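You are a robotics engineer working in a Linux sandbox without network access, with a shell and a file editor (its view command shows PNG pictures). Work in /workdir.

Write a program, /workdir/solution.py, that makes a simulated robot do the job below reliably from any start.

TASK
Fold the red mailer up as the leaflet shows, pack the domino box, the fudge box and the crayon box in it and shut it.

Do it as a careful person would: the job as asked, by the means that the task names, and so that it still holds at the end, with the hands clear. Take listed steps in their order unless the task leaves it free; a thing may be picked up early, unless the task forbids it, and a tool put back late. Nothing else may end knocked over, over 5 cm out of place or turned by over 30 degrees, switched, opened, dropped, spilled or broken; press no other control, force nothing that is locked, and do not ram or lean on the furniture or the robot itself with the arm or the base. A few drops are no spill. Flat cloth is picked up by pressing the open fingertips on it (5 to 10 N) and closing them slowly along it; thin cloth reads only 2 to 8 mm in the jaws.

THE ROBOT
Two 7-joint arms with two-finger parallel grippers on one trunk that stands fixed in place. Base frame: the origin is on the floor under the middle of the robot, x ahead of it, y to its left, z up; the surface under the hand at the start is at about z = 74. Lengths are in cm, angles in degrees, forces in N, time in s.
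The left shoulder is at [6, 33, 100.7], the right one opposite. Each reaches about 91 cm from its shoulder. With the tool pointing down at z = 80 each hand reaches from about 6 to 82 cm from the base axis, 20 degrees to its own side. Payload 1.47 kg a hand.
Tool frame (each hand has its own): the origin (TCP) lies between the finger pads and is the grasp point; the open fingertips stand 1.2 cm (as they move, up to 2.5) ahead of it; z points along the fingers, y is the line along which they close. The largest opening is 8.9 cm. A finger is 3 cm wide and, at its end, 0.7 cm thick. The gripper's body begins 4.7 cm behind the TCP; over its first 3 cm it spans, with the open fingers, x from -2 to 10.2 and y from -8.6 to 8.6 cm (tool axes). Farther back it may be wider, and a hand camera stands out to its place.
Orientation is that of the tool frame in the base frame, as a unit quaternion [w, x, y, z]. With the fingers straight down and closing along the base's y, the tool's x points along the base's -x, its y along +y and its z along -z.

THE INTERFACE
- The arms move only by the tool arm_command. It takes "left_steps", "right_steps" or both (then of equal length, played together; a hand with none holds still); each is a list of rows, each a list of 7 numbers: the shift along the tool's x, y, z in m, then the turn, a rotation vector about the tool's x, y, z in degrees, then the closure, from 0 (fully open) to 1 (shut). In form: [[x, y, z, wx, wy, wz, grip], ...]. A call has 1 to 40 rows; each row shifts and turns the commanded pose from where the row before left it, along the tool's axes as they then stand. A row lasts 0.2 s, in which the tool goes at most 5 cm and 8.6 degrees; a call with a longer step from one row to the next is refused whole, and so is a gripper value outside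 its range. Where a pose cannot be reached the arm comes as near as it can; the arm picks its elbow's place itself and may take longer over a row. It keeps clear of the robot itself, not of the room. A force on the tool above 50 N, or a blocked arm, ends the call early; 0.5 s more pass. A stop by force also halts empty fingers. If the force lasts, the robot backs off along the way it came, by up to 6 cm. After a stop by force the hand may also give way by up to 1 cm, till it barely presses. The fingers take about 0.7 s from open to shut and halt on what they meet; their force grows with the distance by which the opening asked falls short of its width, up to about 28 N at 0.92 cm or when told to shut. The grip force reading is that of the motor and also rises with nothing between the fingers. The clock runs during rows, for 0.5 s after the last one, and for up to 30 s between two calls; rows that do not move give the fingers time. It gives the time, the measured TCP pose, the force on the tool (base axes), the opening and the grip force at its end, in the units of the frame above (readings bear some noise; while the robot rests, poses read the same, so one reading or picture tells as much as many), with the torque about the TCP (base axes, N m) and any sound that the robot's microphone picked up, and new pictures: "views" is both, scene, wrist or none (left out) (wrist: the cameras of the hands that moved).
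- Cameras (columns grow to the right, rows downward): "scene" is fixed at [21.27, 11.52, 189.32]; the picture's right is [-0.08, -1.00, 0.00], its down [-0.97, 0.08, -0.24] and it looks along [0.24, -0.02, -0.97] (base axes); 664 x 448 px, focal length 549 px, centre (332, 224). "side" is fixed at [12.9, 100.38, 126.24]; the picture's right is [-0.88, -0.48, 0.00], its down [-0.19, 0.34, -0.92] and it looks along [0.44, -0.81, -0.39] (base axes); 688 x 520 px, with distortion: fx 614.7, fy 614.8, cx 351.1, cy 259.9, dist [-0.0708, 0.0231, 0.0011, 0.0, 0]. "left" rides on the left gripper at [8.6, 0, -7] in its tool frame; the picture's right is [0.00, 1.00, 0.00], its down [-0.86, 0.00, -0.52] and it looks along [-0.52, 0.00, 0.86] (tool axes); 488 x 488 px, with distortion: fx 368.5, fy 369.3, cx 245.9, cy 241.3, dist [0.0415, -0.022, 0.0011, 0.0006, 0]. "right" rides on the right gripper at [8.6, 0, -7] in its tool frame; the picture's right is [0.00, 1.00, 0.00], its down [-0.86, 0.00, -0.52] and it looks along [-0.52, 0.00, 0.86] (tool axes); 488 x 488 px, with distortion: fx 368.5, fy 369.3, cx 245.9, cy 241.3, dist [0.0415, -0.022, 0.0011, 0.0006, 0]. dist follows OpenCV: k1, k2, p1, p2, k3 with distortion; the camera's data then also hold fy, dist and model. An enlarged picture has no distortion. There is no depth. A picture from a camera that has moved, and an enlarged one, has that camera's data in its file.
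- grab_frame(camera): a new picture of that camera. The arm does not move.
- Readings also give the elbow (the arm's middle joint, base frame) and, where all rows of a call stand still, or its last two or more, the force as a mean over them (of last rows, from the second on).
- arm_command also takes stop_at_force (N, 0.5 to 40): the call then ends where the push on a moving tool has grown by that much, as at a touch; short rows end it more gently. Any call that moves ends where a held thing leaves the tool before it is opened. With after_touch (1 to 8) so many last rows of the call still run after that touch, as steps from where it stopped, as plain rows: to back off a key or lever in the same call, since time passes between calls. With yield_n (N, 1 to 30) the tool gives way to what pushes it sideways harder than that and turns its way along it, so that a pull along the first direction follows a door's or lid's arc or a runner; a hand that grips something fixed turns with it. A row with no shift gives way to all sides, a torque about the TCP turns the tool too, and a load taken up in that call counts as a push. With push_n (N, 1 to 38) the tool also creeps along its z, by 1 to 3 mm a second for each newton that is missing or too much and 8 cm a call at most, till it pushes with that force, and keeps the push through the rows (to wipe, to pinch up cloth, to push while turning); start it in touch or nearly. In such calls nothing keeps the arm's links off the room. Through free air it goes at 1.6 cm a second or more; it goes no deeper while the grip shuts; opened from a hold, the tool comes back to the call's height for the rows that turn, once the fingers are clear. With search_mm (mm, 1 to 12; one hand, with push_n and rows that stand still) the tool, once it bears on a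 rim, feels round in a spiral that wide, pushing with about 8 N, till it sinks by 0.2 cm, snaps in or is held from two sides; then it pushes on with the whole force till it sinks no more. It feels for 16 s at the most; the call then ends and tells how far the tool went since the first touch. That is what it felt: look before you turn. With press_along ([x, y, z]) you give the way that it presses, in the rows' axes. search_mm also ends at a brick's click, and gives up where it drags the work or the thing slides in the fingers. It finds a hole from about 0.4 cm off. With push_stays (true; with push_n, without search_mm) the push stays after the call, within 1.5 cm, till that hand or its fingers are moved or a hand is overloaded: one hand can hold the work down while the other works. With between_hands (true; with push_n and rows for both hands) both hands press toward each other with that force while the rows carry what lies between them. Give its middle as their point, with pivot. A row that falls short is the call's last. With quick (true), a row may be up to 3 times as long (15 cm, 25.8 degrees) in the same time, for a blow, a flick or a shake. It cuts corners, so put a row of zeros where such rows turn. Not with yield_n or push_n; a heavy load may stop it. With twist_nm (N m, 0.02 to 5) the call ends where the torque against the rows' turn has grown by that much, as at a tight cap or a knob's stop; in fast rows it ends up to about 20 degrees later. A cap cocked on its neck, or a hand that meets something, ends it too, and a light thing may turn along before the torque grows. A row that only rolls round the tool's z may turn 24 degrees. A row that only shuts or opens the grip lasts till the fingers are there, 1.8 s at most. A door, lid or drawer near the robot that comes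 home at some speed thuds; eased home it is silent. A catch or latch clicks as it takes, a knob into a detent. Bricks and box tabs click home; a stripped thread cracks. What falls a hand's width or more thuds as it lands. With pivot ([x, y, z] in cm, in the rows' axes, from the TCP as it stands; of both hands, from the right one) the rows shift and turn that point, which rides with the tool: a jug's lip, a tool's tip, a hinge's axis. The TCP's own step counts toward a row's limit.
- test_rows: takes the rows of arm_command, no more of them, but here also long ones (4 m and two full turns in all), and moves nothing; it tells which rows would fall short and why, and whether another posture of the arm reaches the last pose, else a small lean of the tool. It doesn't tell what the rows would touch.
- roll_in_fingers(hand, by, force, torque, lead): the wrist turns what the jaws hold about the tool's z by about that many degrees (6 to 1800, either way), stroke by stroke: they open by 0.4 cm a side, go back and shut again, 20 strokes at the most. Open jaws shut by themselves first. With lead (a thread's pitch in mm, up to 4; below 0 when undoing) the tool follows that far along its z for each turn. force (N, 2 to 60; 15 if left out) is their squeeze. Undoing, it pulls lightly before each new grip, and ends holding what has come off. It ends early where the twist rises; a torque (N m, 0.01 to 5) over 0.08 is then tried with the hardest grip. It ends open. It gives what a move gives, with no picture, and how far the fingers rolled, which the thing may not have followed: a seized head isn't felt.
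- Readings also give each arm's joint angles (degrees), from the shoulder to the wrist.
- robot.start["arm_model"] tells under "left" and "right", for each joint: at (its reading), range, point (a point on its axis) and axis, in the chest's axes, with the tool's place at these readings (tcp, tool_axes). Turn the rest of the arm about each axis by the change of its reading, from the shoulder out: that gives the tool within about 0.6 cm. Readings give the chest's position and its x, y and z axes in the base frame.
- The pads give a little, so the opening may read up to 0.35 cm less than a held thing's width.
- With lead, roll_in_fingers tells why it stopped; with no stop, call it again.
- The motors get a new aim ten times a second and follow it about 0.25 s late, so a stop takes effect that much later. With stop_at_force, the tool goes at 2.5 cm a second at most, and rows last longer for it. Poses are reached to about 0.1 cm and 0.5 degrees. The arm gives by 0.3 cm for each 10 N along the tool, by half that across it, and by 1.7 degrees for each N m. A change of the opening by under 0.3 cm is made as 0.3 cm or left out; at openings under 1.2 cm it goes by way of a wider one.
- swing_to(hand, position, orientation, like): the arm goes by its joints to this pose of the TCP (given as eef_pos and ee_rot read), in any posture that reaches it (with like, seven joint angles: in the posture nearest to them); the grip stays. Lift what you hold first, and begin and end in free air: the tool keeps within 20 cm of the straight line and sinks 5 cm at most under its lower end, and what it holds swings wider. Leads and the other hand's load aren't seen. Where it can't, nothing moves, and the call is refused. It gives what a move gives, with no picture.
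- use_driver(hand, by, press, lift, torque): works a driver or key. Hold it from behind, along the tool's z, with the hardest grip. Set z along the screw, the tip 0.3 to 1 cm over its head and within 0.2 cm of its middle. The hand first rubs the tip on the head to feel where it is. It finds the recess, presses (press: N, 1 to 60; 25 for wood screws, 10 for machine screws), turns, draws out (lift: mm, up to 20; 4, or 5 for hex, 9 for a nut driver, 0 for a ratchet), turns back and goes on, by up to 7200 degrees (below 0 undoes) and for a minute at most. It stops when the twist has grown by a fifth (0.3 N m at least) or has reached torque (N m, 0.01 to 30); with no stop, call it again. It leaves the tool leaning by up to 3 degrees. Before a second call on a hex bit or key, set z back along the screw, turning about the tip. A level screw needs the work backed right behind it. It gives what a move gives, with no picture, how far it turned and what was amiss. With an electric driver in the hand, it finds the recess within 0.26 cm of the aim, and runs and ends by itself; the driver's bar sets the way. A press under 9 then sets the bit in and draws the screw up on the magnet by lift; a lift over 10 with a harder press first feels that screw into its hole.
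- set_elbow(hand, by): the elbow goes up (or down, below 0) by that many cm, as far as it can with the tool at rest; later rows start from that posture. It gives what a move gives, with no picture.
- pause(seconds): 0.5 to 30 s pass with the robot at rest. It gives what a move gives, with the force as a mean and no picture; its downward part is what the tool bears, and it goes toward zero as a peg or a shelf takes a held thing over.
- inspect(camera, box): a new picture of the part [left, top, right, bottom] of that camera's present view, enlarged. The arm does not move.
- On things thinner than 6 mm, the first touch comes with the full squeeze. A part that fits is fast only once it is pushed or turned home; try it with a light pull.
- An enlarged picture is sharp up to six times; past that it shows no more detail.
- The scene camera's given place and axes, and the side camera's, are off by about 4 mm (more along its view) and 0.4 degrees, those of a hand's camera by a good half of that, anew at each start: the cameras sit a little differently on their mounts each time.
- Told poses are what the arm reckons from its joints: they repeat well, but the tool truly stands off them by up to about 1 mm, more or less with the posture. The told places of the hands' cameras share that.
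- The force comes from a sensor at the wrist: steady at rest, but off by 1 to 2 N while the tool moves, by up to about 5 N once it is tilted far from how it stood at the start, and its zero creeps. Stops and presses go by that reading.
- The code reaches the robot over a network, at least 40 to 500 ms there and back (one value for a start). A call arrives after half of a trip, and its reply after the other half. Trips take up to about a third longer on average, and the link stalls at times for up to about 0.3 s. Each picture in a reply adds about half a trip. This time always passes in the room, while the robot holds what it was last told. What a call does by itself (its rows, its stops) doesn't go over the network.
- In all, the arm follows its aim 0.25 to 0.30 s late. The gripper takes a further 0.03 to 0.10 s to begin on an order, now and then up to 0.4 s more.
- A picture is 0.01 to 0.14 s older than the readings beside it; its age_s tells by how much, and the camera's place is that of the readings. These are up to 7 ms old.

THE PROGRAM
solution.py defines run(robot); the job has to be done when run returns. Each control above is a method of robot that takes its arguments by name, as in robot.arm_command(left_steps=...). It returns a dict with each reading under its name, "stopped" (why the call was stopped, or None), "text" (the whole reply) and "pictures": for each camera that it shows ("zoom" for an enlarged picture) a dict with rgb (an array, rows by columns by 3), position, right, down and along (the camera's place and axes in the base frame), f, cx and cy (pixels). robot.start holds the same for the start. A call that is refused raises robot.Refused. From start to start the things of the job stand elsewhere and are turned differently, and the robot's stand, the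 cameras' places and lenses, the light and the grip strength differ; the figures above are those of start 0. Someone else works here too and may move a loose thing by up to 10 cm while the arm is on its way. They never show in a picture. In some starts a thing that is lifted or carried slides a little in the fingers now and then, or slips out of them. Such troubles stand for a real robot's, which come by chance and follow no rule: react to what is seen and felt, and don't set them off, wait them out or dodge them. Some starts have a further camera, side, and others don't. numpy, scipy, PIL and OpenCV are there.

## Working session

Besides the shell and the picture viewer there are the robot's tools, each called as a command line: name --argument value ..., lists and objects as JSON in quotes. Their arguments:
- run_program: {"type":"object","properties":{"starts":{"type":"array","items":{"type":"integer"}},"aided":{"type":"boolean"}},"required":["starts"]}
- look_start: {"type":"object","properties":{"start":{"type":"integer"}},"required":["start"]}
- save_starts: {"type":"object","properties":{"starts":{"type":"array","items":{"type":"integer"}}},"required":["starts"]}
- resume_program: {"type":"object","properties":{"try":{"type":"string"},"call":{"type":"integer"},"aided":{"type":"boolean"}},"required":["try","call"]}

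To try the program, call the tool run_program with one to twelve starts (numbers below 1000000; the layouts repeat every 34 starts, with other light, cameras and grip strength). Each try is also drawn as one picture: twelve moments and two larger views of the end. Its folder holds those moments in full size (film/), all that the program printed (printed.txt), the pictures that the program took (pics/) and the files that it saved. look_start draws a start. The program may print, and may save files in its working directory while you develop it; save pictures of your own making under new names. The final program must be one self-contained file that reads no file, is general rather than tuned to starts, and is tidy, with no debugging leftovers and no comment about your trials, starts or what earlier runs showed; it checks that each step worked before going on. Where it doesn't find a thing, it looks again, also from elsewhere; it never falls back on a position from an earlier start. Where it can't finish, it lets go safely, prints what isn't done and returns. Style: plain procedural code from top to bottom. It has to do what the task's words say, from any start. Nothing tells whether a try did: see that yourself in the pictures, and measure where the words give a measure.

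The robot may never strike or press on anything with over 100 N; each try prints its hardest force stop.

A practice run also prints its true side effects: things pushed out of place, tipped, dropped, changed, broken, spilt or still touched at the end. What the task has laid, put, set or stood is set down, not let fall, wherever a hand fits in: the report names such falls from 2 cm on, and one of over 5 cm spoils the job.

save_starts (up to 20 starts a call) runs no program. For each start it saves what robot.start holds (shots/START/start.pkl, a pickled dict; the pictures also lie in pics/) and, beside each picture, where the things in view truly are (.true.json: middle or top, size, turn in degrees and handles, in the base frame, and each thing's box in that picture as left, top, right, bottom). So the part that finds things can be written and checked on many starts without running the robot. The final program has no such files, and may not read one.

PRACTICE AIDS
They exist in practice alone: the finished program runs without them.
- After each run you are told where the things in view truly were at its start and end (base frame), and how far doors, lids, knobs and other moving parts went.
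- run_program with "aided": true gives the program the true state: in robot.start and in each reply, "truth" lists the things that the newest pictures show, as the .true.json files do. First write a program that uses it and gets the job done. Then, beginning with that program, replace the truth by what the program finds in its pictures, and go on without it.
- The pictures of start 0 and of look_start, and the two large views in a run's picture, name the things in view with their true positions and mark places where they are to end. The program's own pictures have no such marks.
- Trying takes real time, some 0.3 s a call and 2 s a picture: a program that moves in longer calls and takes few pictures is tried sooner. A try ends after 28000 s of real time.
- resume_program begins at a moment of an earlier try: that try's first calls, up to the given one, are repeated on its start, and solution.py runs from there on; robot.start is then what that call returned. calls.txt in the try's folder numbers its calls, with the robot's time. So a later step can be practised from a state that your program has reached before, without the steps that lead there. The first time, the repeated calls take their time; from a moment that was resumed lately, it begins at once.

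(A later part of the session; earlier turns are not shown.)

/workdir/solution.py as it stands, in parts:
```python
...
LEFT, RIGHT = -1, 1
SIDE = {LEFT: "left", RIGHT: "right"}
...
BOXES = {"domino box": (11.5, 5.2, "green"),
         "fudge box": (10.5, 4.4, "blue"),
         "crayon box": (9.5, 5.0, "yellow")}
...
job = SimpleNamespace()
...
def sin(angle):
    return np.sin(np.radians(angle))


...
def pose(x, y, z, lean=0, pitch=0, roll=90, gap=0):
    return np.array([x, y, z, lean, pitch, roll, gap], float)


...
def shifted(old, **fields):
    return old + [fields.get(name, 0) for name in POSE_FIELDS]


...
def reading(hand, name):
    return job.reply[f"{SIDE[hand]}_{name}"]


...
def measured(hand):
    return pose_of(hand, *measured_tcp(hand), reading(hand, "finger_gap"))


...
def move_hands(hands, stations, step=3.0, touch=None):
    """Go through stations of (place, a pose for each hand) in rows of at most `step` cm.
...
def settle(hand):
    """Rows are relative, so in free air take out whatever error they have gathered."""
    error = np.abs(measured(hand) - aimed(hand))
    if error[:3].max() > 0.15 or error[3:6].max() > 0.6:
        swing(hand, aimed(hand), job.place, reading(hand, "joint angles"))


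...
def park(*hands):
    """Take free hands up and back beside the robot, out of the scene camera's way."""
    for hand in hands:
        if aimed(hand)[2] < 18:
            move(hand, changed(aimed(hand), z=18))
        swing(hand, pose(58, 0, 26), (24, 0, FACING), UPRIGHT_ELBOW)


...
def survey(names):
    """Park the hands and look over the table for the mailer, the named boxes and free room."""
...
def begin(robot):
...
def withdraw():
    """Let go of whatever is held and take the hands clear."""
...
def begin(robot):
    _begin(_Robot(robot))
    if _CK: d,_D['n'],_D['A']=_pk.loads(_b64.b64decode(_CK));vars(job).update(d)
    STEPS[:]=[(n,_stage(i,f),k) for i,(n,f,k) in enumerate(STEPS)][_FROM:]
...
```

```bash
cd /workdir && cat src/6_*.py; cat dev/suffix.py dev/build.sh; cat dev/sum.py; cat dev/rep.py; cat dev/off.py
```

```text
# ---------------------------------------------------------------- folding
# A crease springs back by half of its largest fold, so each one is folded well past its angle.

def follow_mailer(*creases):
    require(track_mailer(*creases) or track_mailer(*creases), "the mailer isn't as it should be")


def on_front(angle, gap=0, floor_tilt=0):
    """The jaws round the foot of the front wall; the floor may be tilted about its back edge."""
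    y = HALF_DEPTH - 2 * HALF_DEPTH * cos(floor_tilt) - 2 * cos(angle)
    z = CARD / 2 + 2 * HALF_DEPTH * sin(floor_tilt) + 2 * sin(angle)
    return pose(3.5, y, z, pitch=angle - 90, gap=gap)


def raise_front():
    """Scoop the overhanging front wall up, grip it and take the blank to the work place."""
    move(LEFT, shifted(under_front(0), y=-1.6, z=-0.2), shifted(under_front(0), z=-0.2), step=1)
    move(LEFT, *map(under_front, range(5, 61, 5)), step=0.6)
    move(LEFT, under_front(60, depth=5.2), on_front(60, gap=3), on_front(60), step=0.7)
    pinch(LEFT, "front wall", bear_down=-0.15)
    nudge(RIGHT, z=2.5)
    move_hands(SIDE, [(job.work_place, *map(aimed, SIDE))], step=1)
    job.folds["front"] = 60
    follow_mailer()


def behind_lid(angle, x=3.5):
    """The closed fingers against the back of the lid, which levers the back wall to this angle."""
    off = 3.1 * max(0, cos(angle)) + 1.6 * sin(angle) + 0.5 * max(0, -cos(angle))
    return pose(x, HALF_DEPTH + 20 * cos(angle) + off * sin(angle),
                CARD / 2 + 20 * sin(angle) - off * cos(angle), lean=55, roll=0)


def raise_back():
    """Start the back crease by tilting the floor, overfold the front wall, then the back wall."""
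    tilted = [on_front(60 + 0.7 * tilt, floor_tilt=tilt) for tilt in range(0, 66, 5)]
    hold_down(RIGHT, pose(4, 7, 0, lean=45, pitch=10, roll=0), 0.5)
    move(LEFT, *tilted, *tilted[:5:-1], step=0.8)
    move(RIGHT, shifted(aimed(RIGHT), z=2), pose(22, 15, 10, lean=45, pitch=10, roll=0))
    move(LEFT, *tilted[5::-1], step=1)
    move(LEFT, *map(on_front, [*range(65, 136, 5), 135, 135, *range(130, 84, -5)]))
    job.folds.update(front=85, back=22)
    job.springy = {"back": LOOSE}
    follow_mailer()
    require(job.folds["back"] > 13, "the back wall stays flat")

    hold_down(RIGHT, pose(15, 0, 0, lean=40, roll=0), 0.7)
    move(LEFT, on_front(80))
    let_go(LEFT, 2.5)
    travel(LEFT, pose(16, 0, 16, lean=30, roll=45), shifted(behind_lid(14, x=16), y=1, z=8))
    move(LEFT, behind_lid(14, x=10), behind_lid(14), step=2)
    move(LEFT, *map(behind_lid, range(16, 143, 2)), step=1.5)
    move(LEFT, *map(behind_lid, range(140, 47, -4)), step=1.5)
    travel(LEFT, behind_lid(48, x=18), pose(20, 0, 18, lean=45, gap=6))
    job.folds.update(front=65, back=60)
    follow_mailer("front")
    require(job.folds["back"] > 45, "the back wall doesn't stay up")


def fold_ears(hand):
    """Push the front and the back ear of one side round, nearly flat against their walls."""
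    front = [pose(x, y, 4, lean=30) for x, y in (
        (12.8, -7.8), (12.8, -6), (12.2, -4.2), (10.8, -2.3), (9, -1.4), (7.2, -1.8), (5.8, -2.9),
        (5.5, -3.7))]
    travel(hand, pose(18, -8, 12, lean=30), front[0])
    move(hand, *front, step=0.7)
    move(hand, *front[:3:-1], pose(12, -2, 4, lean=30), step=0.5)

    end = [(5.1, 2.9, 3), (4.8, 3.8, 3)] if job.folds["back"] > 80 else [(4.8, 3, 2.3), (4.2, 4.1, 2)]
    back = [pose(*point, lean=65) for point in (
        (12.2, 8.7, 3.5), (12.1, 6, 3.5), (11.5, 4.2, 3.5), (10.1, 2.3, 3), (8.3, 1.6, 3),
        (6.5, 1.8, 3), *end)]
    travel(hand, pose(18, 0, 6, lean=65), pose(17, 8.7, 4, lean=65))
    move(hand, *back, step=0.7)
    move(hand, pose(5, 2.9, 2.5, lean=65), back[5], back[4], pose(13, 2, 4, lean=65), step=0.5)
    move(hand, pose(20, 0, 10, lean=55))
    job.folds.update({f"{SIDE[hand]} front ear": 88, f"{SIDE[hand]} back ear": 87})


def stand_walls():
    """Fold all four ears; the right hand keeps both walls upright by the two ears on its side."""
    hold = pose(2.2, -5.32, 5, lean=45, pitch=-2, gap=1.5)
    move(LEFT, pose(7, -6.5, 11, lean=45, gap=6), changed(hold, y=-6.5, gap=6))
    move(LEFT, hold, step=0.3)
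    pinch(LEFT, "front wall")
    nudge(RIGHT, step=3, z=8)
    job.folds["front"] = 88
    follow_mailer()
    fold_ears(RIGHT)

    follow_mailer()
    astride = pose(8, 0.6, 3.2, pitch=-32, roll=180, gap=3)
    travel(RIGHT, pose(14, -3, 14, lean=20, pitch=-15), pose(11, -3, 14, 0, -25, 180, 3),
           drawn_back(astride, 7))
    move(RIGHT, astride, step=1)
    require(move(RIGHT, changed(astride, z=1.3), step=0.15, touch=5),
            "the palm doesn't come to rest on the front wall")
    nudge(RIGHT, z=-0.3)
    let_go(LEFT)
    travel(LEFT, pose(20, 0, 18, lean=45), behind_lid(40, x=18), behind_lid(40))
    move(LEFT, *map(behind_lid, range(44, 89, 2)))
    pinch(RIGHT, "ears", bear_down=0.1)
    move(LEFT, behind_lid(80), behind_lid(80, x=18))
    travel(LEFT, pose(22, 0, 16, lean=45))
    job.folds["back"] = 88
    follow_mailer()
    require(job.folds["back"] > 73, "the back wall doesn't stay upright")
    job.folds["back"], job.springy = 89, {"back": HELD}
    fold_ears(LEFT)


def start_side_crease(holder):
    """Tip the held mailer over the far side flap's crease, so that the flap stays raised."""
    rest = aimed(holder)
    crease = np.array([-HALF_WIDTH, 0, CARD / 2])
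    arc = []
    for angle in range(0, 46, 5):
        turn = Rotation.from_euler("y", -angle, degrees=True).as_matrix()
        arc.append(pose(*(crease + turn @ (rest[:3] + (0, 0, 0.3) - crease)),
                        *tool_angles(turn @ tool_axes(rest), rest[5]), rest[6]))
    move(holder, *arc)
    move(holder, *arc[::-1], rest)


def close_side(hand):
    """Raise a side flap, roll it over the ears and push its tab home in the floor."""
    def steep(x, z, gap, y=0.3, roll=180):
        return pose(x, y, z, pitch=-14, roll=roll, gap=gap)

    def beside_flap(angle):
        roll, gap = np.interp(angle, (30, 75), (150, 180)), np.interp(angle, (30, 75), (0, 4.5))
        half = 1.5 * sin(roll) - (gap / 2 + 1.35) * cos(roll)
        z = max(min(2.4, 15 * sin(job.folds[outer]) - 1.8), 15 * sin(angle) - 2.35)
        return steep(HALF_WIDTH + 15 * cos(angle) + half, z, gap, roll=roll)

    def inner_finger_at(x, z, gap):
        return steep(x + 0.6 + gap / 2, z, gap)

    def astride(z, gap):
        return steep(min(8, 8.9 - gap / 2), z, gap, y=0.8)

    outer = f"{SIDE[hand]} outer"
    job.folds[outer] = 18
    track_mailer(outer)
    require(job.folds[outer] > 9, f"the {SIDE[hand]} flap stays flat")
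    travel(hand, changed(beside_flap(0), x=27, z=10), changed(beside_flap(0), x=27))
    move(hand, *map(beside_flap, range(15, 91, 5)))
    move(hand, *(inner_finger_at(HALF_WIDTH - 4.8 * sin(angle) + 0.15 * cos(angle),
                                 7.8 + 4.8 * cos(angle) + 0.15 * sin(angle), 4.5 + angle / 90)
                 for angle in range(10, 91, 10)))
    move(hand, inner_finger_at(3.6, 6, 5.2), inner_finger_at(4, 4.2, 4.5), astride(2.6, 3.8),
         step=0.5)
    clicks = job.clicks
    for _ in range(3):
        move(hand, astride(1.7, 3.8), step=0.5)
        move(hand, astride(0.5, 3.8), step=0.15)  # the palm creases the wall's top
        move(hand, astride(2.7, 3.8), astride(2.7, 2.6), step=0.4)
        for _ in range(5):
            if set_jaws(hand, 0) < 1.15:
                break
            set_jaws(hand, 2.6)
        move(hand, astride(2.7, 1.3))
        if job.clicks == clicks:
            move(hand, astride(3.7, 1.3))
            move(hand, astride(3.7, 0.5))
            move(hand, astride(1.7, 0.5), step=0.15, touch=25)
            move(hand, astride(measured(hand)[2], 0.5))
        set_jaws(hand, 3)
        if job.clicks > clicks:
            break
    let_go(hand)
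    move(hand, steep(7.65, 10, 0, y=0), steep(7.65, 8.5, 0, y=0))
    move(hand, steep(7.65, 7.25, 0, y=0), step=0.15)
    move(hand, steep(7.65, 10, 0, y=0))
    require(job.clicks > clicks, f"the {SIDE[hand]} wall's tab doesn't click home")
    job.folds.update({f"{SIDE[hand]} {panel}": 90 for panel in ("outer", "top", "inner")})


def close_left_side():
    travel(LEFT, pose(38, -2, 18, lean=15, pitch=-14, roll=130))
    start_side_crease(RIGHT)
    close_side(LEFT)


def close_right_side():
    hold = pose(8, 0.3, 3.6, pitch=-14, roll=180, gap=4)
    move(LEFT, changed(hold, z=10))
    move(LEFT, hold, step=1.5)
    pinch(LEFT, "left wall")
    let_go(RIGHT)
    travel(RIGHT, pose(18, -2, 16, 0, -14, 180), pose(38, -2, 18, lean=15, pitch=-14, roll=130))
    start_side_crease(LEFT)
    set_jaws(LEFT, 1.8)
    nudge(LEFT, z=0.3)
    pinch(LEFT, "left wall")
    close_side(RIGHT)


def fold_wing(hand):
    """Turn a wing in with one finger, then squeeze it flat against the upright lid."""
    def finger_at(x, y, gap):
        return pose(x, y + gap / 2, 11.2, lean=65, gap=gap)

    turn = [finger_at(7.75 + 4.6 * cos(angle), HALF_DEPTH - 4.6 * sin(angle) + 0.75 * cos(angle), 5)
            for angle in range(0, 91, 15)]
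    squeeze = [finger_at(7.75 + 4.6 * cos(angle), HALF_DEPTH - 4.6 * sin(angle),
                         0.9 + 4.6 * sin(angle)) for angle in range(100, 161, 15)]
    travel(hand, pose(20, -2, 14, *aimed(hand)[3:]), pose(22, 0, 14, lean=45, gap=5))
    track_mailer()
    travel(hand, finger_at(18, 8, 5), finger_at(12.3, 8, 5))
    move(hand, *turn, *squeeze, step=0.6)
    move(hand, changed(squeeze[-1], y=5, gap=0), step=0.2)
    require(set_jaws(hand, 0) > 0.5, f"the fingers missed the {SIDE[hand]} wing")
    move(hand, *squeeze[::-1], turn[-1], step=0.4)
    move(hand, changed(turn[-1], x=18))
    job.folds[f"{SIDE[hand]} wing"] = 90


def fold_wings():
    fold_wing(RIGHT)
    let_go(LEFT)
    travel(LEFT, changed(aimed(LEFT), x=20, z=14))
    follow_mailer()
    hold = pose(2.9, -5.2, 4.1, roll=-90, gap=4)
    travel(RIGHT, pose(16, -8, 16, gap=4), changed(hold, x=16, y=-8, z=16),
           changed(hold, y=-7, z=13), changed(hold, z=9.5))
    move(RIGHT, hold, step=1.5)
    pinch(RIGHT, "front wall")
    fold_wing(LEFT)


def crease_tuck():
    """Grip the tuck flap and bend the lid back under it, which also opens the way for packing."""
    def on_tuck(share, along=3.4, gap=0):
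        lid, flap = -85 * share, 20 * share
        return pose(3, HALF_DEPTH - LID_LENGTH * sin(lid) - along * sin(flap),
                    LID_HINGE_Z + LID_LENGTH * cos(lid) + along * cos(flap), 25, -flap, 90, gap)

    travel(LEFT, pose(16, 5, 28, lean=25, gap=5), on_tuck(0, along=10, gap=5))
    move(LEFT, on_tuck(0, gap=5), step=1.5)
    pinch(LEFT, "tuck flap", bear_down=-0.2)
    move(LEFT, *map(on_tuck, np.linspace(0, 1, 18)), step=1)
    move(LEFT, *map(on_tuck, np.linspace(1, 0.6, 8)), step=1)
    let_go(LEFT, 4)
    travel(LEFT, pose(26, 5, 28, gap=4))
    let_go(RIGHT)
    travel(RIGHT, pose(24, -6, 18, roll=-90, gap=3))
    job.folds.update(front=89.5, back=89.5, lid=-41, tuck=51)
    job.springy = {"lid": LOOSE, "tuck": LOOSE}
    park(LEFT, RIGHT)
    follow_mailer()
    require(job.folds["lid"] < -20, "the lid doesn't stay back")
    job.mailer = job.place




# ======== DEV
import pickle as _pk, base64 as _b64, sys as _sys, traceback as _tb
np.set_printoptions(precision=1,suppress=True,linewidth=200)
_D={'n':0,'T':{},'A':{}}
_AB={'front wall':'F','back wall':'B','lid':'L','tuck flap':'T','right front ear':'rfe','left front ear':'lfe','right back ear':'rbe','left back ear':'lbe','right outer wall':'rO','right wall top':'rT','right inner wall':'rI','left outer wall':'lO','left wall top':'lT','left inner wall':'lI','right lid wing':'rW','left lid wing':'lW'}
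_LOG=open('log.txt','w',buffering=1)
def _log(*a): print(_D['n'],*a,file=_LOG)
def _where():
    return '>'.join('%s:%d'%(f.name[:12],f.lineno) for f in [f for f in _tb.extract_stack() if 'solution' in f.filename and f.name[0] not in '_<' and f.name not in('run','move','move_hands','travel','nudge','swing','follow_mailer','set_jaws','settle','track_mailer','scene_picture')][-2:])
def _true_place():
    T=_D['T'];m=T.get('red mailer')
    if not m: return None
    yaw=m['yaw'];a,b=T.get('red mailer right outer wall'),T.get('red mailer left outer wall')
    if a and b: yaw=bearing(np.subtract(a['pivot'],b['pivot']))
    return np.array([*m['centre'][:2],yaw])
def _state():
    T=_D['T'];s='';p=_true_place()
    if p is not None:
        d=from_base(p[:2],job.place);y=wrapped(2*(p[2]-job.place[2]))/2;t=T['red mailer']['tilt']
        if (np.abs(d).max()>.15 or abs(y)>.9 or t) and np.abs(d).max()<12: s='M%s %.0f t%s '%(d,y,t)
    A={a:T['red mailer '+n]['now'] for n,a in _AB.items() if 'red mailer '+n in T}
    ch={k:v for k,v in A.items() if abs(v-_D['A'].get(k,0))>1.4};_D['A'].update(ch)
    return s+' '.join('%s%.0f'%kv for kv in ch.items())
class _Robot:
    def __init__(s,r): s._r=r;s.start=r.start;s.Refused=r.Refused
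    def __getattr__(s,name):
        def _f(**kw):
            try: r=getattr(s._r,name)(**kw)
            except s.Refused as e: _log('REFUSED',name,_where(),e);raise
            _D['n']+=1
            if r.get('truth'): _D['T']={t['name']:t for t in r['truth']}
            if name in('arm_command','swing_to'):
                job.reply=r;hs=[h for h in SIDE if SIDE[h]+'_steps' in kw or kw.get('hand')==SIDE[h]]
                _D['last']=(hs,name,[l[:150] for l in r['text'].split('\n') if (not l.startswith(('left','right','t:','chest','stops so')) or 'reach' in l)])
            return r
        return _f
def _line():
    hs,name,extra=_D['last']
    _log(_where(),'SW'*(name=='swing_to'),*['|%s%s g%.1f F%s%s'%(SIDE[h][0],measured(h)[:3] if measured(h)[2]>.45 else measured(h)[:3].round(2).tolist(),measured(h)[6],np.round(np.array(reading(h,'wrist_force'))@yaw_matrix(job.place[2])*[h,1,1]).astype(int),
        ' J%s'%np.round(reading(h,'joint angles')).astype(int) if np.abs(reading(h,'joint angles')).max()>165 else '') for h in hs],_state(),*extra)
def _wrap(name,after):
    f=globals()[name]
    def _g(*a,**k):
        r=None
        try: r=f(*a,**k);return r
        finally: after(r,*a,**k)
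    globals()[name]=_g
_wrap('move_hands',lambda r,*a,**k:_line());_wrap('swing',lambda r,*a,**k:_line())
def _fo(r,picture,pixels,solids_at,guess,leeway):
    if r is None: return
    p=_true_place();e=''
    if p is not None and np.linalg.norm(p[:2]-r[0][:2])<6: e='err%s %.1f'%(from_base(r[0][:2],p).round(2).tolist(),wrapped(r[0][2]-p[2]))
    _log('  fit',r[0],'len%.0f sh%.2f'%r[1:],e)
_wrap('fit_outline',_fo)
def _fb(r,picture,names):
    if names and r is not None: _log('  boxes',*['%s%s%s'%(n[0],p,'err%s'%np.r_[p[:2]-_D['T'][n]['centre'][:2],wrapped(2*(p[2]-_D['T'][n]['yaw']))/2] if n in _D['T'] else '') for n,p in r.items()],'MISSING'*(len(r)<len(names)))
_wrap('find_boxes',_fb)
_wrap('plan_route',lambda r,view:r and _log('  route edge %.1f'%view.edge,r[0][[0,8,-9,-1]].tolist().__class__ and r[0][[0,8,-9,-1]].ravel(),'work',r[1]))
def _req(r,c,t):
    if not c: _log('FAIL',t)
_wrap('require',_req)
def _stage(i,f):
    def _g():
        if i>=_UNTIL: _sys.exit(0)
        _log('=====',getattr(f,'__name__','pack'));f()
        d={k:v for k,v in vars(job).items() if k not in('robot','reply')}
        d['scene']=dict(d['scene'],rgb=np.zeros(d['scene']['rgb'].shape[:2]+(0,)))
        _pk.dump((d,_D['n'],_D['A']),open('ck_%d.pkl'%(i+1),'wb'));_log('CK',i+1,'t',job.reply.get('t'))
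    return _g
_begin=begin
def begin(robot):
    _begin(_Robot(robot))
    if _CK: d,_D['n'],_D['A']=_pk.loads(_b64.b64decode(_CK));vars(job).update(d)
    STEPS[:]=[(n,_stage(i,f),k) for i,(n,f,k) in enumerate(STEPS)][_FROM:]
#!/bin/bash
# build.sh final | build.sh [UNTIL] [RUN CKNUM]
cd /workdir
cat src/[1-9]_*.py > solution.py
if [ "$1" != final ]; then
cat dev/suffix.py >> solution.py
echo "_UNTIL=${1:-99}" >> solution.py
if [ -n "$2" ]; then echo "_FROM=$3;_CK='$(base64 -w0 runs/$2*/ck_$3.pkl)'" >> solution.py; grep " CK $3 " runs/$2*/log.txt; else echo "_FROM=0;_CK=None" >> solution.py; fi
fi
python3 -m py_compile solution.py
import sys,glob,re
# sum.py RUN... : key lines ; sum.py RUN a-b : all lines of calls a..b
args=sys.argv[1:];rng=[tuple(map(int,a.split('-'))) for a in args if '-' in a]
for d in [d for a in args if '-' not in a for d in sorted(glob.glob('/workdir/runs/%03d_start%s'%(int(a.split('.')[0]),(a+'.*').split('.')[1])))]:
    print('##',d[14:],open(d+'/printed.txt').read()[:90].replace('\n',' '))
    errs=[]
    for l in open(d+'/log.txt'):
        l=re.sub(r' +',' ',l.strip()).replace('[ ','[').replace(' ]',']').replace(' t0','');n=int(l.split()[0]);l=re.sub(r'\S+:\d+>','',l)
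        if rng:
            if any(a<=n<=b for a,b in rng) and 'park:' not in l: print(l[:170])
            continue
        F=[sum(int(x)**2 for x in f.split())**.5 for f in re.findall(r'F\[([^\]]*)\]',l)]
        J=[max(abs(int(x)) for i,x in enumerate(f.split()) if i!=3) for f in re.findall(r'J\[([^\]]*)\]',l)]
        m=re.search(r'fit.*sh([\d.]+) err\[(.*), (.*)\] (.*)',l)
        if m: errs.append('%.1f,%.1f,%.0f%s'%(*map(float,m.groups()[1:]),'(%s)'%m[1] if float(m[1])<.8 else ''))
        if ' CK ' in l: print(' ',l,' '.join(errs[-1:] if 'CK 1 ' in l else errs).replace('0.','.').replace('-0 ','0 '));errs=[]
        elif re.search('FAIL|REFUSED|MISSING|reach|thud|limit|blocked',l) or max(F+[0])>30 or max(J+[0])>172: print(l[:190])
def rep(f,*pairs):
    import glob
    f=glob.glob('/workdir/src/%d_*'%f)[0] if isinstance(f,int) else f
    s=open(f).read()
    for a,b in zip(pairs[::2],pairs[1::2]):
        if isinstance(a,tuple):
            i=s.index(a[0]);j=s.index(a[1],i);s=s[:i]+b+s[j:]
        else:
            assert a in s,a
            s=s.replace(a,b)
    open(f,'w').write(s)
import sys,json,glob,pickle
for f in sorted(glob.glob('/workdir/src/[1-9]_*.py')): exec(open(f).read())
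np.set_printoptions(precision=2,suppress=True,linewidth=200)
def pic(run,n):
    f=sorted(glob.glob('/workdir/runs/%s/pics/*.png'%run))[n] if n<0 else glob.glob('/workdir/runs/%s/pics/%03d_*.png'%(run,n))[0]
    p=json.load(open(f[:-3]+'json'));p['rgb']=cv2.imread(f)[:,:,::-1].copy();p['position']=np.array(p['position']);return p
def ck(run,n): vars(job).update(pickle.load(open(glob.glob('/workdir/runs/%s/ck_%d.pkl'%(run,n))[0],'rb'))[0])
def show(p,place=None,folds=None,w=760):
    m=colour_masks(p);im=p['rgb'][:,:,::-1].copy();im[~m['table']&~m['red']]=im[~m['table']&~m['red']]*.5+[100,0,0]
    if place is not None:
        for s in mailer_solids(place,folds): cv2.polylines(im,[np.int32(project(p,s[:len(s)//2]).round())],True,(255,255,255),1)
    for x,y in outline_pixels(m['red'],m['table']): cv2.circle(im,(int(x),int(y)),1,(0,255,0),-1)
    return cv2.resize(im,(w,int(im.shape[0]*w/im.shape[1])))
def save(ims,cols=2):
    H=max(i.shape[0] for i in ims);ims=[np.pad(i,((0,H-len(i)),(0,0),(0,0))) for i in ims];ims+=[ims[0]*0]*(-len(ims)%cols)
    cv2.imwrite('/workdir/tmp/m.png',np.vstack([np.hstack(ims[i:i+cols]) for i in range(0,len(ims),cols)]))
```

```bash
cd /workdir && ls runs | tail -30; for s in 27 1; do echo "## $s"; grep -n "slide_blank\|calibr\|route\|  fit" runs/050_start$s/log.txt | sed -E 's/ +/ /g; s/\[ /[/g; s/lay_blank_re:[0-9]+>//' | awk '{ if ($0 ~ /CK 1/) exit; print}' | head -32 | cut -c1-190; done
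```

```text
032_start30
033_start30
034_start30
035_start30
036_start30
037_start30
038_start30
039_start30
040_start30
041_start30
042_start0
043_start0
043_start10
044_start10
045_start10
046_start10
047_start10
048_start10
049_start1
049_start17
049_start18
049_start21
049_start24
049_start29
050_start1
050_start17
050_start18
050_start24
050_start26
050_start27
## 27
4:4 fit [55.6 9.4 -88.8] len157 sh0.98 err[-1.02, -0.31] -0.8
5:4 fit [70.8 -12.3 21. ] len14 sh0.80 
6:4 fit [53.1 -31.3 175. ] len25 sh0.78 
7:4 fit [66.3 36.9 32.5] len8 sh0.30 
9:4 route edge 34.5 [55.6 9.4 -88.8 47. 9.4 -88.8 47. 9.5 -90. 44.6 0. -90. ] work [47. 0. -90.]
11:6 fit [54.1 -32.3 -4.6] len34 sh0.97 
25:20 fit [55.5 9.4 -88.8] len157 sh0.98 err[-1.01, -0.32] -0.8
26:20 fit [70.9 -12.3 19.8] len17 sh0.88 
27:20 fit [49.1 -39. 91.2] len25 sh0.81 
28:20 fit [65.9 37.2 36.8] len13 sh0.52 
30:20 route edge 34.5 [55.5 9.4 -88.8 47. 9.4 -88.8 47. 9.5 -90. 44.6 0. -90. ] work [47. 0. -90.]
32:22 fit [71.5 -13.2 20.3] len29 sh0.79 
46:36 fit [55.5 9.4 -88.8] len157 sh0.98 err[-1.0, -0.32] -0.8
47:36 fit [49.1 -39. 90.4] len21 sh0.69 
48:36 fit [65.9 37.2 36.8] len13 sh0.52 
49:36 fit [59. -39.5 90. ] len0 sh0.00 
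51:36 route edge 34.5 [55.5 9.4 -88.8 47. 9.4 -88.8 47. 9.5 -90. 44.6 0. -90. ] work [47. 0. -90.]
52:37 slide_blank:835 |l[15.7 9.1 6.1] g0.0 F[0 0 0] M[1. 0.3] 1 t0 
53:38 slide_blank:835 |r[15.7 -9.2 6.1] g0.0 F[0 0 0] M[1. 0.3] 0 t0 
54:39 fit [55.6 9.4 -88.8] len124 sh0.98 err[-1.01, -0.31] -0.5
55:40 slide_blank:838 |l[15.7 9.2 0.7] g0.0 F[0 0 1] |r[15.8 -9.2 0.8] g0.0 F[0 0 0] M[1. 0.3] 0 t0 
56:41 slide_blank:840 |l[15.71, 9.2, 0.13] g0.0 F[0 0 0] |r[15.74, -9.19, 0.11] g0.0 F[0 0 0] M[1. 0.3] 0 t0 
57:42 fit [55.5 9.4 -88.8] len125 sh0.98 err[-1.0, -0.33] -0.5
58:43 slide_blank:843 |l[13.37, 6.86, 0.23] g0.0 F[0 1 1] |r[13.46, -6.89, 0.23] g0.0 F[2 -2 5] M[0.2 0.6] 1 t0 
59:44 slide_blank:846 |l[13.29, 6.93, 0.23] g0.0 F[0 2 4] |r[13.36, -6.63, 0.21] g0.0 F[0 2 5] M[0.3 1.6] 1 t0 
60:45 slide_blank:846 |l[13.31, 6.99, 0.22] g0.0 F[0 3 6] |r[13.36, -6.57, 0.17] g0.0 F[1 3 7] M[0.2 2.4] 0 t0 
61:46 slide_blank:846 |l[13.55, 6.95, 0.2] g0.0 F[3 0 10] |r[13.16, -6.76, 0.08] g0.0 F[-2 1 6] M[-0.1 2.3] 0 t0 
62:47 slide_blank:846 |l[13.58, 7.05, 0.22] g0.0 F[5 1 11] |r[13.28, -6.8, -0.03] g0.0 F[-3 1 5] M[-0.4 2.7] 0 t0 
63:48 slide_blank:846 |l[13.62, 7.19, 0.23] g0.0 F[4 2 11] |r[13.44, -6.84, -0.03] g0.0 F[-2 0 4] M[-0.7 3. ] 1 t0 
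64:49 slide_blank:847 |l[13.46, 7.14, 0.21] g0.0 F[4 2 12] |r[13.43, -6.85, -0.03] g0.0 F[0 -2 6] M[-0.5 2.9] 1 t0 
65:50 fit [47.2 1.6 -89.6] len106 sh0.97 err[-1.12, -0.28] -0.7
66:51 slide_blank:853 |l[13.86, 7.75, 0.22] g0.0 F[-4 -4 12] |r[14.46, -7.88, -0.04] g0.0 F[0 0 1] M[-0.9 4. ] 2 t0 
## 1
4:4 fit [37.6 5.2 -85.9] len157 sh0.98 err[0.42, -0.74] 0.1
5:4 fit [56.9 -18.7 158. ] len23 sh0.88 
6:4 fit [58.1 -35.2 56.3] len32 sh1.00 
7:4 fit [51. 35.6 135.5] len13 sh0.48 
9:4 route edge 23.9 [37.6 5.2 -85.9 37.5 5.1 -85.9 37.5 5.5 -90. 33.9 0. -90. ] work [47. 0. -90.]
11:6 fit [52. 35.5 130. ] len31 sh1.00 
25:20 fit [37.6 5.2 -85.9] len157 sh0.98 err[0.42, -0.74] 0.1
26:20 fit [56.9 -18.7 157.1] len21 sh0.88 
27:20 fit [58. -35.1 58.1] len28 sh0.88 
28:20 fit [49. 40. 4.9] len14 sh0.46 
30:20 route edge 23.9 [37.6 5.2 -85.9 37.5 5.1 -85.9 37.5 5.5 -90. 33.9 0. -90. ] work [47. 0. -90.]
32:22 fit [58.5 -34.5 56.8] len34 sh1.00 
46:36 fit [37.6 5.2 -85.9] len156 sh0.98 err[0.43, -0.74] 0.1
47:36 fit [49.2 -40.5 92.4] len26 sh0.79 
48:36 fit [56.9 -18.7 158. ] len23 sh0.85 
49:36 fit [49.1 40. 4.9] len13 sh0.43 
51:36 route edge 23.9 [37.6 5.2 -85.9 37.5 5.1 -85.9 37.5 5.5 -90. 33.9 0. -90. ] work [47. 0. -90.]
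53:38 fit [57.6 -18. 158.1] len29 sh1.00 
67:52 fit [37.6 5.2 -85.9] len157 sh0.98 err[0.42, -0.74] 0.1
68:52 fit [49.1 -40.6 91.6] len22 sh0.66 
69:52 fit [58.9 -40.2 90.4] len20 sh0.91 
70:52 fit [49.1 40. 4.9] len13 sh0.43 
72:52 route edge 23.9 [37.6 5.2 -85.9 37.5 5.1 -85.9 37.5 5.5 -90. 34. 0. -90. ] work [47. 0. -90.]
73:53 slide_blank:835 |l[15.8 9.1 6.1] g0.0 F[0 0 0] M[-0.4 0.7] -0 t0 
74:54 slide_blank:835 |r[15.7 -9.3 6. ] g0.0 F[0 0 0] M[-0.4 0.7] 0 t0 
75:55 fit [37.6 5.2 -85.9] len137 sh0.98 err[0.42, -0.74] 0.0
76:56 slide_blank:838 |l[15.6 9.2 0.8] g0.0 F[0 0 0] |r[15.7 -9.3 0.8] g0.0 F[0 0 0] M[-0.4 0.7] 0 t0 
77:57 slide_blank:840 |l[15.79, 9.18, 0.06] g0.0 F[0 0 0] |r[15.74, -9.2, 0.02] g0.0 F[0 0 1] M[-0.4 0.7] 0 t0 
78:58 fit [37.6 5.2 -85.9] len129 sh0.98 err[0.46, -0.74] 0.0
79:59 slide_blank:843 |l[13.49, 6.91, 0.1] g0.0 F[2 1 0] |r[13.38, -6.9, 0.18] g0.0 F[1 -2 4] M[-0. 0.4] 1 t0 
80:60 slide_blank:846 |l[13.52, 6.94, 0.11] g0.0 F[2 2 0] |r[13.34, -6.85, 0.15] g0.0 F[1 -3 6] M[-0.1 0.5] 1 t0 
81:61 slide_blank:846 |l[13.5, 6.98, 0.13] g0.0 F[3 2 0] |r[13.32, -6.82, 0.15] g0.0 F[1 -1 6] M[-0. 0.5] 1 t0 
```

```bash
cd /workdir && grep -l "slide_blank" runs/04[3-9]*/log.txt | while read f; do echo "## $f"; grep "slide_blank" $f | grep -i "stop\|limit" | sed -E 's/ +/ /g; s/\[ /[/g' | cut -c1-520; done
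```

```text
## runs/043_start0/log.txt
## runs/043_start10/log.txt
## runs/049_start1/log.txt
57 lay_blank_re:843>slide_blank:816 |l[15.1 8.7 -0. ] g0.0 F[0 -1 1] |r[15.1 -8.7 -0. ] g0.0 F[0 0 1] M[-0.4 0.7] 0 t0 stopped in row 3 (right hand): the force on the tool passed its limit at 50 N (the readings are from after the stop); the commanded pose is now the me
## runs/049_start17/log.txt
40 lay_blank_re:843>slide_blank:814 |l[15.4 8.9 -0. ] g0.0 F[0 0 0] |r[15.4 -8.9 -0. ] g0.0 F[0 0 0] M[-0.2 0. ] -0 t0 stopped in row 21 (left hand): the force on the tool changed by as much as was asked; the commanded pose now lies on the row's line, as far along as t
51 lay_blank_re:843>slide_blank:814 |l[15.4 8.9 0. ] g0.0 F[0 0 1] |r[15.4 -8.9 0.1] g0.0 F[0 -1 0] M[-0.2 0. ] -0 t0 stopped in row 21 (left hand): the force on the tool changed by as much as was asked; the commanded pose now lies on the row's line, as far along as t
62 lay_blank_re:843>slide_blank:814 |l[15.4 8.9 -0. ] g0.0 F[0 0 0] |r[15.4 -8.9 0. ] g0.0 F[0 0 0] M[-0.2 0. ] -0 t0 stopped in row 21 (left hand): the force on the tool changed by as much as was asked; the commanded pose now lies on the row's line, as far along as t
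73 lay_blank_re:843>slide_blank:814 |l[15.4 8.9 -0. ] g0.0 F[0 0 0] |r[15.4 -8.9 0.1] g0.0 F[0 -1 0] M[-0.2 0. ] -0 t0 stopped in row 21 (left hand): the force on the tool passed its limit at 50 N (the readings are from after the stop); the commanded pose is now the me
## runs/049_start18/log.txt
## runs/049_start21/log.txt
37 lay_blank_re:843>slide_blank:814 |l[15.4 -8.9 0.5] g0.0 F[0 0 0] |r[15.4 8.9 0.1] g0.0 F[0 0 0] M[-0.7 0.2] -0 t0 stopped in row 21 (left hand): the force on the tool changed by as much as was asked; the commanded pose now lies on the row's line, as far along as t
## runs/049_start24/log.txt
## runs/049_start29/log.txt
```

```bash
cd /workdir && grep -h -i "hardest" runs/049*/*.txt | head; ls runs/049_start1; cat src/[1-9]_*.py > solution.py; cat >> solution.py <<'EOF'

def run(robot):
    begin(robot)
    park(LEFT, RIGHT)
    view = survey(list(BOXES))
    job.place = job.mailer
    for lean, pitch in ((0, 0), (-6, 3)):
        stops = 0
        for k in range(14):
            f = [pose(15.5, 9.2 * s, -0.12 + 0.55 * abs(sin(lean)) + 1.45 * sin(pitch), lean, -pitch * s, roll=0) for s in (1, -1)]
            def st(out, up):
                return (job.place, *(shifted(a, x=out, y=out * np.sign(a[1]) * (k % 3) / 2, z=up) for a in f))
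            try:
                move_hands(SIDE, [st(2.5, 8)] * (k == 0) + [st(2.5, 0.6)])
                if k == 0 or stops: [settle(h) for h in SIDE]
                a = move_hands(SIDE, [st(2.5, 0)], step=0.1, touch=18)
                z = [(round(measured(h)[2] - f[0][2] - 0.12, 2), reading(h, "wrist_force")[2]) for h in SIDE]
                b = move_hands(SIDE, [st(0, 0)], step=0.4, touch=18)
                stops += a or b
                print(lean, pitch, k, a, b, z, [reading(h, "wrist_force") for h in SIDE])
            except RuntimeError as e:
                stops += 1
                print(lean, pitch, k, "ERR", str(e)[:80])
        print("STOPS", lean, pitch, stops)
    withdraw()
EOF
```

```text
calls.txt
film
film.png
log.txt
pics
printed.txt
solution.py
```

run_program --starts '[17,1]'

```text
start 17: the program ran to its end; ended at 208 s after 102 calls; force stops 0; side effects: none; picture: runs/051_start17/film.png
truly, at the start (base frame, cm): red mailer middle [44.8, 6.5, 74.1], turned 143.0 degrees; domino box middle [49.3, -34.3, 74.8], turned 4.0 degrees; red mailer inside top [44.5, 6.1, 74.3], turned 143.0 degrees; fudge box middle [64.6, 32.4, 74.8], turned -178.0 degrees; crayon box middle [70.6, -18.6, 74.8], turned -96.0 degrees; red mailer left lid wing middle [42.3, -13.4, 74.1], turned to 0.0 degrees (shut 90.0, open 0.0); red mailer right front ear middle [41.7, 19.5, 74.1], turned to -0.0 degrees (shut 90.0, open 0.0); red mailer front wall middle [50.0, 13.5, 74.1], turned to -0.0 degrees (shut 90.0, open 0.0); red mailer right outer wall middle [35.1, 13.6, 74.1], turned to -0.0 degrees (shut 90.0, open 0.0); red mailer left back ear middle [47.8, -6.6, 74.1], turned to 0.0 degrees (shut 90.0, open 0.0); red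 mailer right wall top middle [31.9, 16.0, 74.1], turned to -0.0 degrees (shut 90.0, open 0.0); red mailer lid middle [34.3, -7.5, 74.1], turned to -0.0 degrees (shut 90.0, open 0.0); red mailer tuck flap middle [29.4, -14.2, 74.1], turned to -0.0 degrees (shut 90.0, open 0.0); red mailer right inner wall middle [28.8, 18.3, 74.1], turned to -0.0 degrees (shut 90.0, open 0.0); red mailer back wall middle [39.5, -0.6, 74.1], turned to -0.0 degrees (shut 90.0, open 0.0); red mailer right back ear middle [31.4, 5.7, 74.1], turned to 0.0 degrees (shut 90.0, open 0.0)
truly, at the end (base frame, cm): red mailer middle [44.8, 6.5, 74.1], turned 143.0 degrees; domino box middle [49.3, -34.3, 74.8], turned 4.0 degrees; red mailer inside top [44.5, 6.1, 74.3], turned 143.0 degrees; fudge box middle [64.6, 32.4, 74.8], turned -178.0 degrees; crayon box middle [70.6, -18.6, 74.8], turned -96.0 degrees
truly, parts that move: red mailer left lid wing turns from 90 (shut) to 0 (open) degrees: 0 at the start, 0 to 0 on the way, 0 at the end; red mailer right front ear turns from 90 (shut) to 0 (open) degrees: -0 at the start, -0 to -0 on the way, -0 at the end; red mailer front wall turns from 90 (shut) to 0 (open) degrees: -0 at the start, -0 to -0 on the way, -0 at the end; red mailer right outer wall turns from 90 (shut) to 0 (open) degrees: -0 at the start, -0 to -0 on the way, -0 at the end; red mailer left back ear turns from 90 (shut) to 0 (open) degrees: 0 at the start, 0 to 0 on the way, 0 at the end; red mailer right wall top turns from 90 (shut) to 0 (open) degrees: -0 at the start, -0 to -0 on the way, -0 at the end; red mailer lid turns from 90 (shut) to 0 (open) degrees: -0 at the start, -0 to -0 on the way, -0 at the end; red mailer tuck flap turns from 90 (shut) to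 0 (open) degrees: -0 at the start, -0 to -0 on the way, -0 at the end
(-0.07), 3.2), (np.float64(-0.02), 5.1)] [[-0.1, -2.5, 4.8], [-0.2, 3.4, 5.7]]
0 0 6 False False [(np.float64(-0.05), 3.4), (np.float64(-0.02), 5.1)] [[1.8, -1.4, 3.3], [-3.6, 1.2, 6.6]]
0 0 7 False False [(np.float64(-0.07), 3.0), (np.float64(-0.01), 5.2)] [[0.7, -2.1, 3.7], [-2.1, 3.2, 6.4]]
0 0 8 False False [(np.float64(-0.06), 4.6), (np.float64(-0.02), 6.6)] [[0.7, -3.3, 5.7], [-0.6, 3.7, 6.4]]
0 0 9 False False [(np.float64(-0.04), 4.5), (np.float64(-0.03), 6.6)] [[2.3, -2.0, 4.9], [-3.4, 1.8, 6.6]]
0 0 10 False False [(np.float64(-0.06), 4.3), (np.float64(-0.04), 6.5)] [[1.3, -3.0, 4.9], [-1.5, 3.1, 6.5]]
0 0 11 False False [(np.float64(-0.05), 4.5), (np.float64(-0.01), 6.7)] [[0.0, -3.9, 5.2], [-1.0, 2.3, 6.9]]
0 0 12 False False [(np.float64(-0.08), 6.2), (np.float64(0.0), 6.6)] [[2.8, -1.6, 4.9], [-3.9, 0.8, 7.0]]
0 0 13 False False [(np.float64(-0.07), 5.8), (np.float64(-0.03), 6.8)] [[0.8, -2.9, 4.8], [-2.1, 2.7, 6.2]]
STOPS 0 0 0
-6 3 0 False False [(np.float64(-0.07), 1.4), (np.float64(-0.04), 3.0)] [[1.3, -1.1, 2.2], [-1.2, 0.5, 2.9]]
-6 3 1 False False [(np.float64(-0.09), 0.8), (np.float64(-0.04), 2.4)] [[0.0, -0.1, -0.1], [-0.5, 1.3, 3.0]]
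-6 3 2 False False [(np.float64(-0.09), 1.4), (np.float64(-0.03), 2.0)] [[0.4, -1.4, 1.6], [0.1, 2.6, 4.8]]
-6 3 3 False False [(np.float64(-0.09), 1.2), (np.float64(-0.03), 2.4)] [[1.4, -0.5, 2.1], [-1.5, 0.6, 3.0]]
-6 3 4 False False [(np.float64(-0.08), 1.6), (np.float64(-0.04), 4.1)] [[0.8, -1.4, 1.8], [-0.7, 1.2, 3.3]]
-6 3 5 False False [(np.float64(-0.09), 1.3), (np.float64(-0.04), 3.2)] [[-0.4, -2.7, 3.5], [-0.2, 2.0, 4.7]]
-6 3 6 False False [(np.float64(-0.07), 2.6), (np.float64(-0.04), 3.8)] [[2.1, -1.4, 3.0], [-2.1, 0.5, 5.3]]
-6 3 7 False False [(np.float64(-0.08), 2.6), (np.float64(-0.07), 3.6)] [[0.4, -2.4, 2.6], [-1.2, 1.7, 4.3]]
-6 3 8 False False [(np.float64(-0.06), 2.6), (np.float64(-0.04), 5.0)] [[0.1, -3.3, 4.7], [0.0, 2.8, 5.7]]
-6 3 9 False False [(np.float64(-0.08), 4.5), (np.float64(-0.05), 5.2)] [[1.7, -1.2, 4.0], [-2.8, 1.4, 6.0]]
-6 3 10 False False [(np.float64(-0.07), 4.5), (np.float64(-0.03), 5.2)] [[0.5, -3.0, 3.9], [-1.4, 2.2, 5.4]]
-6 3 11 False False [(np.float64(-0.06), 4.0), (np.float64(-0.05), 5.0)] [[-0.1, -3.3, 4.0], [-0.1, 2.9, 5.9]]
-6 3 12 False False [(np.float64(-0.09), 6.1), (np.float64(-0.05), 6.5)] [[1.9, -2.0, 4.5], [-3.3, 1.6, 6.6]]
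-6 3 13 False False [(np.float64(-0.1), 5.8), (np.float64(-0.04), 6.6)] [[0.7, -3.0, 4.1], [-1.2, 2.9, 5.7]]
STOPS -6 3 0

start 1: the program ran to its end; ended at 184 s after 126 calls; force stops 3, the hardest at 50 N; side effects: none; picture: runs/051_start1/film.png
truly, at the start (base frame, cm): red mailer middle [38.3, 5.7, 74.1], turned -86.0 degrees; domino box middle [58.8, -34.5, 74.8], turned 57.0 degrees; red mailer inside top [38.7, 5.7, 74.3], turned -86.0 degrees; fudge box middle [52.0, 35.5, 74.8], turned -50.0 degrees; crayon box middle [57.6, -18.3, 74.8], turned 158.0 degrees; red mailer left back ear middle [46.2, 16.5, 74.1], turned to 0.0 degrees (shut 90.0, open 0.0); red mailer left outer wall middle [37.5, 17.6, 74.1], turned to -0.0 degrees (shut 90.0, open 0.0); red mailer left wall top middle [37.2, 21.6, 74.1], turned to 0.0 degrees (shut 90.0, open 0.0); red mailer left inner wall middle [36.9, 25.5, 74.1], turned to 0.0 degrees (shut 90.0, open 0.0); red mailer back wall middle [47.1, 6.3, 74.1], turned to -0.0 degrees (shut 90.0, open 0.0); red mailer right inner wall middle [39.7, -14.2, 74.1], turned to 0.0 degrees (shut 90.0, open 0.0); red mailer left lid wing middle [54.9, 16.7, 74.1], turned to 0.0 degrees (shut 90.0, open 0.0); red mailer right wall top middle [39.5, -10.3, 74.1], turned to 0.0 degrees (shut 90.0, open 0.0); red mailer left front ear middle [29.0, 15.3, 74.1], turned to -0.0 degrees (shut 90.0, open 0.0); red mailer right outer wall middle [39.2, -6.3, 74.1], turned to -0.0 degrees (shut 90.0, open 0.0); red mailer lid middle [55.7, 6.9, 74.1], turned to -0.0 degrees (shut 90.0, open 0.0)
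truly, at the end (base frame, cm): red mailer middle [38.3, 5.7, 74.1], turned -86.0 degrees; domino box middle [58.8, -34.5, 74.8], turned 57.0 degrees; red mailer inside top [38.7, 5.7, 74.3], turned -86.0 degrees; fudge box middle [52.0, 35.5, 74.8], turned -50.0 degrees; crayon box middle [57.6, -18.3, 74.8], turned 158.0 degrees
truly, parts that move: red mailer left back ear turns from 90 (shut) to 0 (open) degrees: 0 at the start, 0 to 0 on the way, 0 at the end; red mailer left outer wall turns from 90 (shut) to 0 (open) degrees: -0 at the start, -0 to -0 on the way, -0 at the end; red mailer left wall top turns from 90 (shut) to 0 (open) degrees: 0 at the start, 0 to 0 on the way, 0 at the end; red mailer left inner wall turns from 90 (shut) to 0 (open) degrees: 0 at the start, 0 to 0 on the way, 0 at the end; red mailer back wall turns from 90 (shut) to 0 (open) degrees: -0 at the start, -0 to -0 on the way, -0 at the end; red mailer right inner wall turns from 90 (shut) to 0 (open) degrees: 0 at the start, 0 to 0 on the way, 0 at the end; red mailer left lid wing turns from 90 (shut) to 0 (open) degrees: 0 at the start, 0 to 0 on the way, 0 at the end; red mailer right wall top turns from 90 (shut) to 0 (open) degrees: 0 at the start, 0 to 0 on the way, 0 at the end
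 0 5 ERR stopped in row 7 (right hand): the force on the tool passed its limit at 50 N (t
0 0 6 False True [(np.float64(-0.01), 2.4), (np.float64(-0.02), 4.7)] [[-1.7, 0.6, 4.0], [-0.7, -0.4, 5.1]]
0 0 7 True True [(np.float64(0.01), 0.0), (np.float64(-0.02), 3.6)] [[-2.3, -0.5, 4.6], [0.4, -0.3, 0.9]]
0 0 8 False True [(np.float64(-0.02), 2.4), (np.float64(-0.05), 7.8)] [[-2.6, -0.6, 6.9], [1.0, 1.2, 1.8]]
0 0 9 False True [(np.float64(-0.01), 4.2), (np.float64(-0.03), 6.2)] [[-0.6, -0.7, 3.1], [-1.6, 0.6, 4.8]]
0 0 10 False True [(np.float64(-0.02), 2.4), (np.float64(-0.03), 5.1)] [[-2.1, -0.2, 4.4], [-0.6, 0.7, 4.5]]
0 0 11 False True [(np.float64(-0.01), 2.7), (np.float64(-0.03), 4.2)] [[-0.5, -1.4, 2.3], [0.7, 1.7, 2.4]]
0 0 12 False True [(np.float64(-0.02), 3.9), (np.float64(-0.02), 5.0)] [[0.0, -0.7, 2.8], [-1.4, 1.2, 5.1]]
0 0 13 ERR stopped in row 3 (right hand): the force on the tool passed its limit at 50 N (t
STOPS 0 0 14
-6 3 0 False False [(np.float64(-0.02), 2.6), (np.float64(-0.03), 10.7)] [[-0.4, 1.6, 3.7], [-0.4, -3.5, 6.8]]
-6 3 1 False True [(np.float64(-0.04), 2.5), (np.float64(-0.05), 6.8)] [[-1.9, -0.6, 4.3], [-2.2, -1.5, 7.2]]
-6 3 2 False True [(np.float64(-0.04), 2.8), (np.float64(-0.08), 10.1)] [[-0.4, -0.7, 3.1], [-0.8, -0.2, 6.5]]
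-6 3 3 False False [(np.float64(-0.04), 8.1), (np.float64(-0.04), 10.1)] [[0.2, 4.5, 7.7], [0.1, -3.4, 6.9]]
-6 3 4 False True [(np.float64(-0.03), 2.9), (np.float64(-0.05), 11.4)] [[-1.3, -0.6, 3.7], [-0.8, 0.9, 2.4]]
-6 3 5 False True [(np.float64(-0.03), 2.3), (np.float64(-0.07), 10.7)] [[-0.5, 0.1, 2.4], [-2.4, -2.1, 8.1]]
-6 3 6 False False [(np.float64(-0.02), 3.3), (np.float64(-0.05), 9.0)] [[0.2, 2.0, 3.6], [-0.1, -2.6, 6.2]]
-6 3 7 False True [(np.float64(-0.05), 3.1), (np.float64(-0.02), 5.2)] [[-1.3, 0.1, 4.1], [-3.3, -1.0, 6.6]]
-6 3 8 False True [(np.float64(-0.04), 7.5), (np.float64(-0.05), 9.9)] [[-1.6, 0.5, 5.8], [-2.7, -1.4, 9.0]]
-6 3 9 False False [(np.float64(-0.03), 3.0), (np.float64(-0.03), 6.2)] [[-0.3, 1.8, 3.8], [-0.2, -2.4, 6.2]]
-6 3 10 False True [(np.float64(-0.02), 2.9), (np.float64(-0.04), 5.1)] [[-1.7, -0.3, 4.2], [-1.6, 0.4, 6.9]]
-6 3 11 False True [(np.float64(-0.02), 6.0), (np.float64(-0.05), 5.3)] [[-2.5, 0.3, 5.4], [-1.8, 0.0, 7.1]]
-6 3 12 True False [(np.float64(-0.02), 1.2), (np.float64(-0.05), 2.5)] [[-0.5, 1.8, 3.7], [-0.3, -3.3, 6.5]]
-6 3 13 False True [(np.float64(-0.05), 4.9), (np.float64(-0.03), 5.2)] [[-1.2, -0.3, 2.7], [-0.6, 0.8, 2.6]]
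STOPS -6 3 10
```

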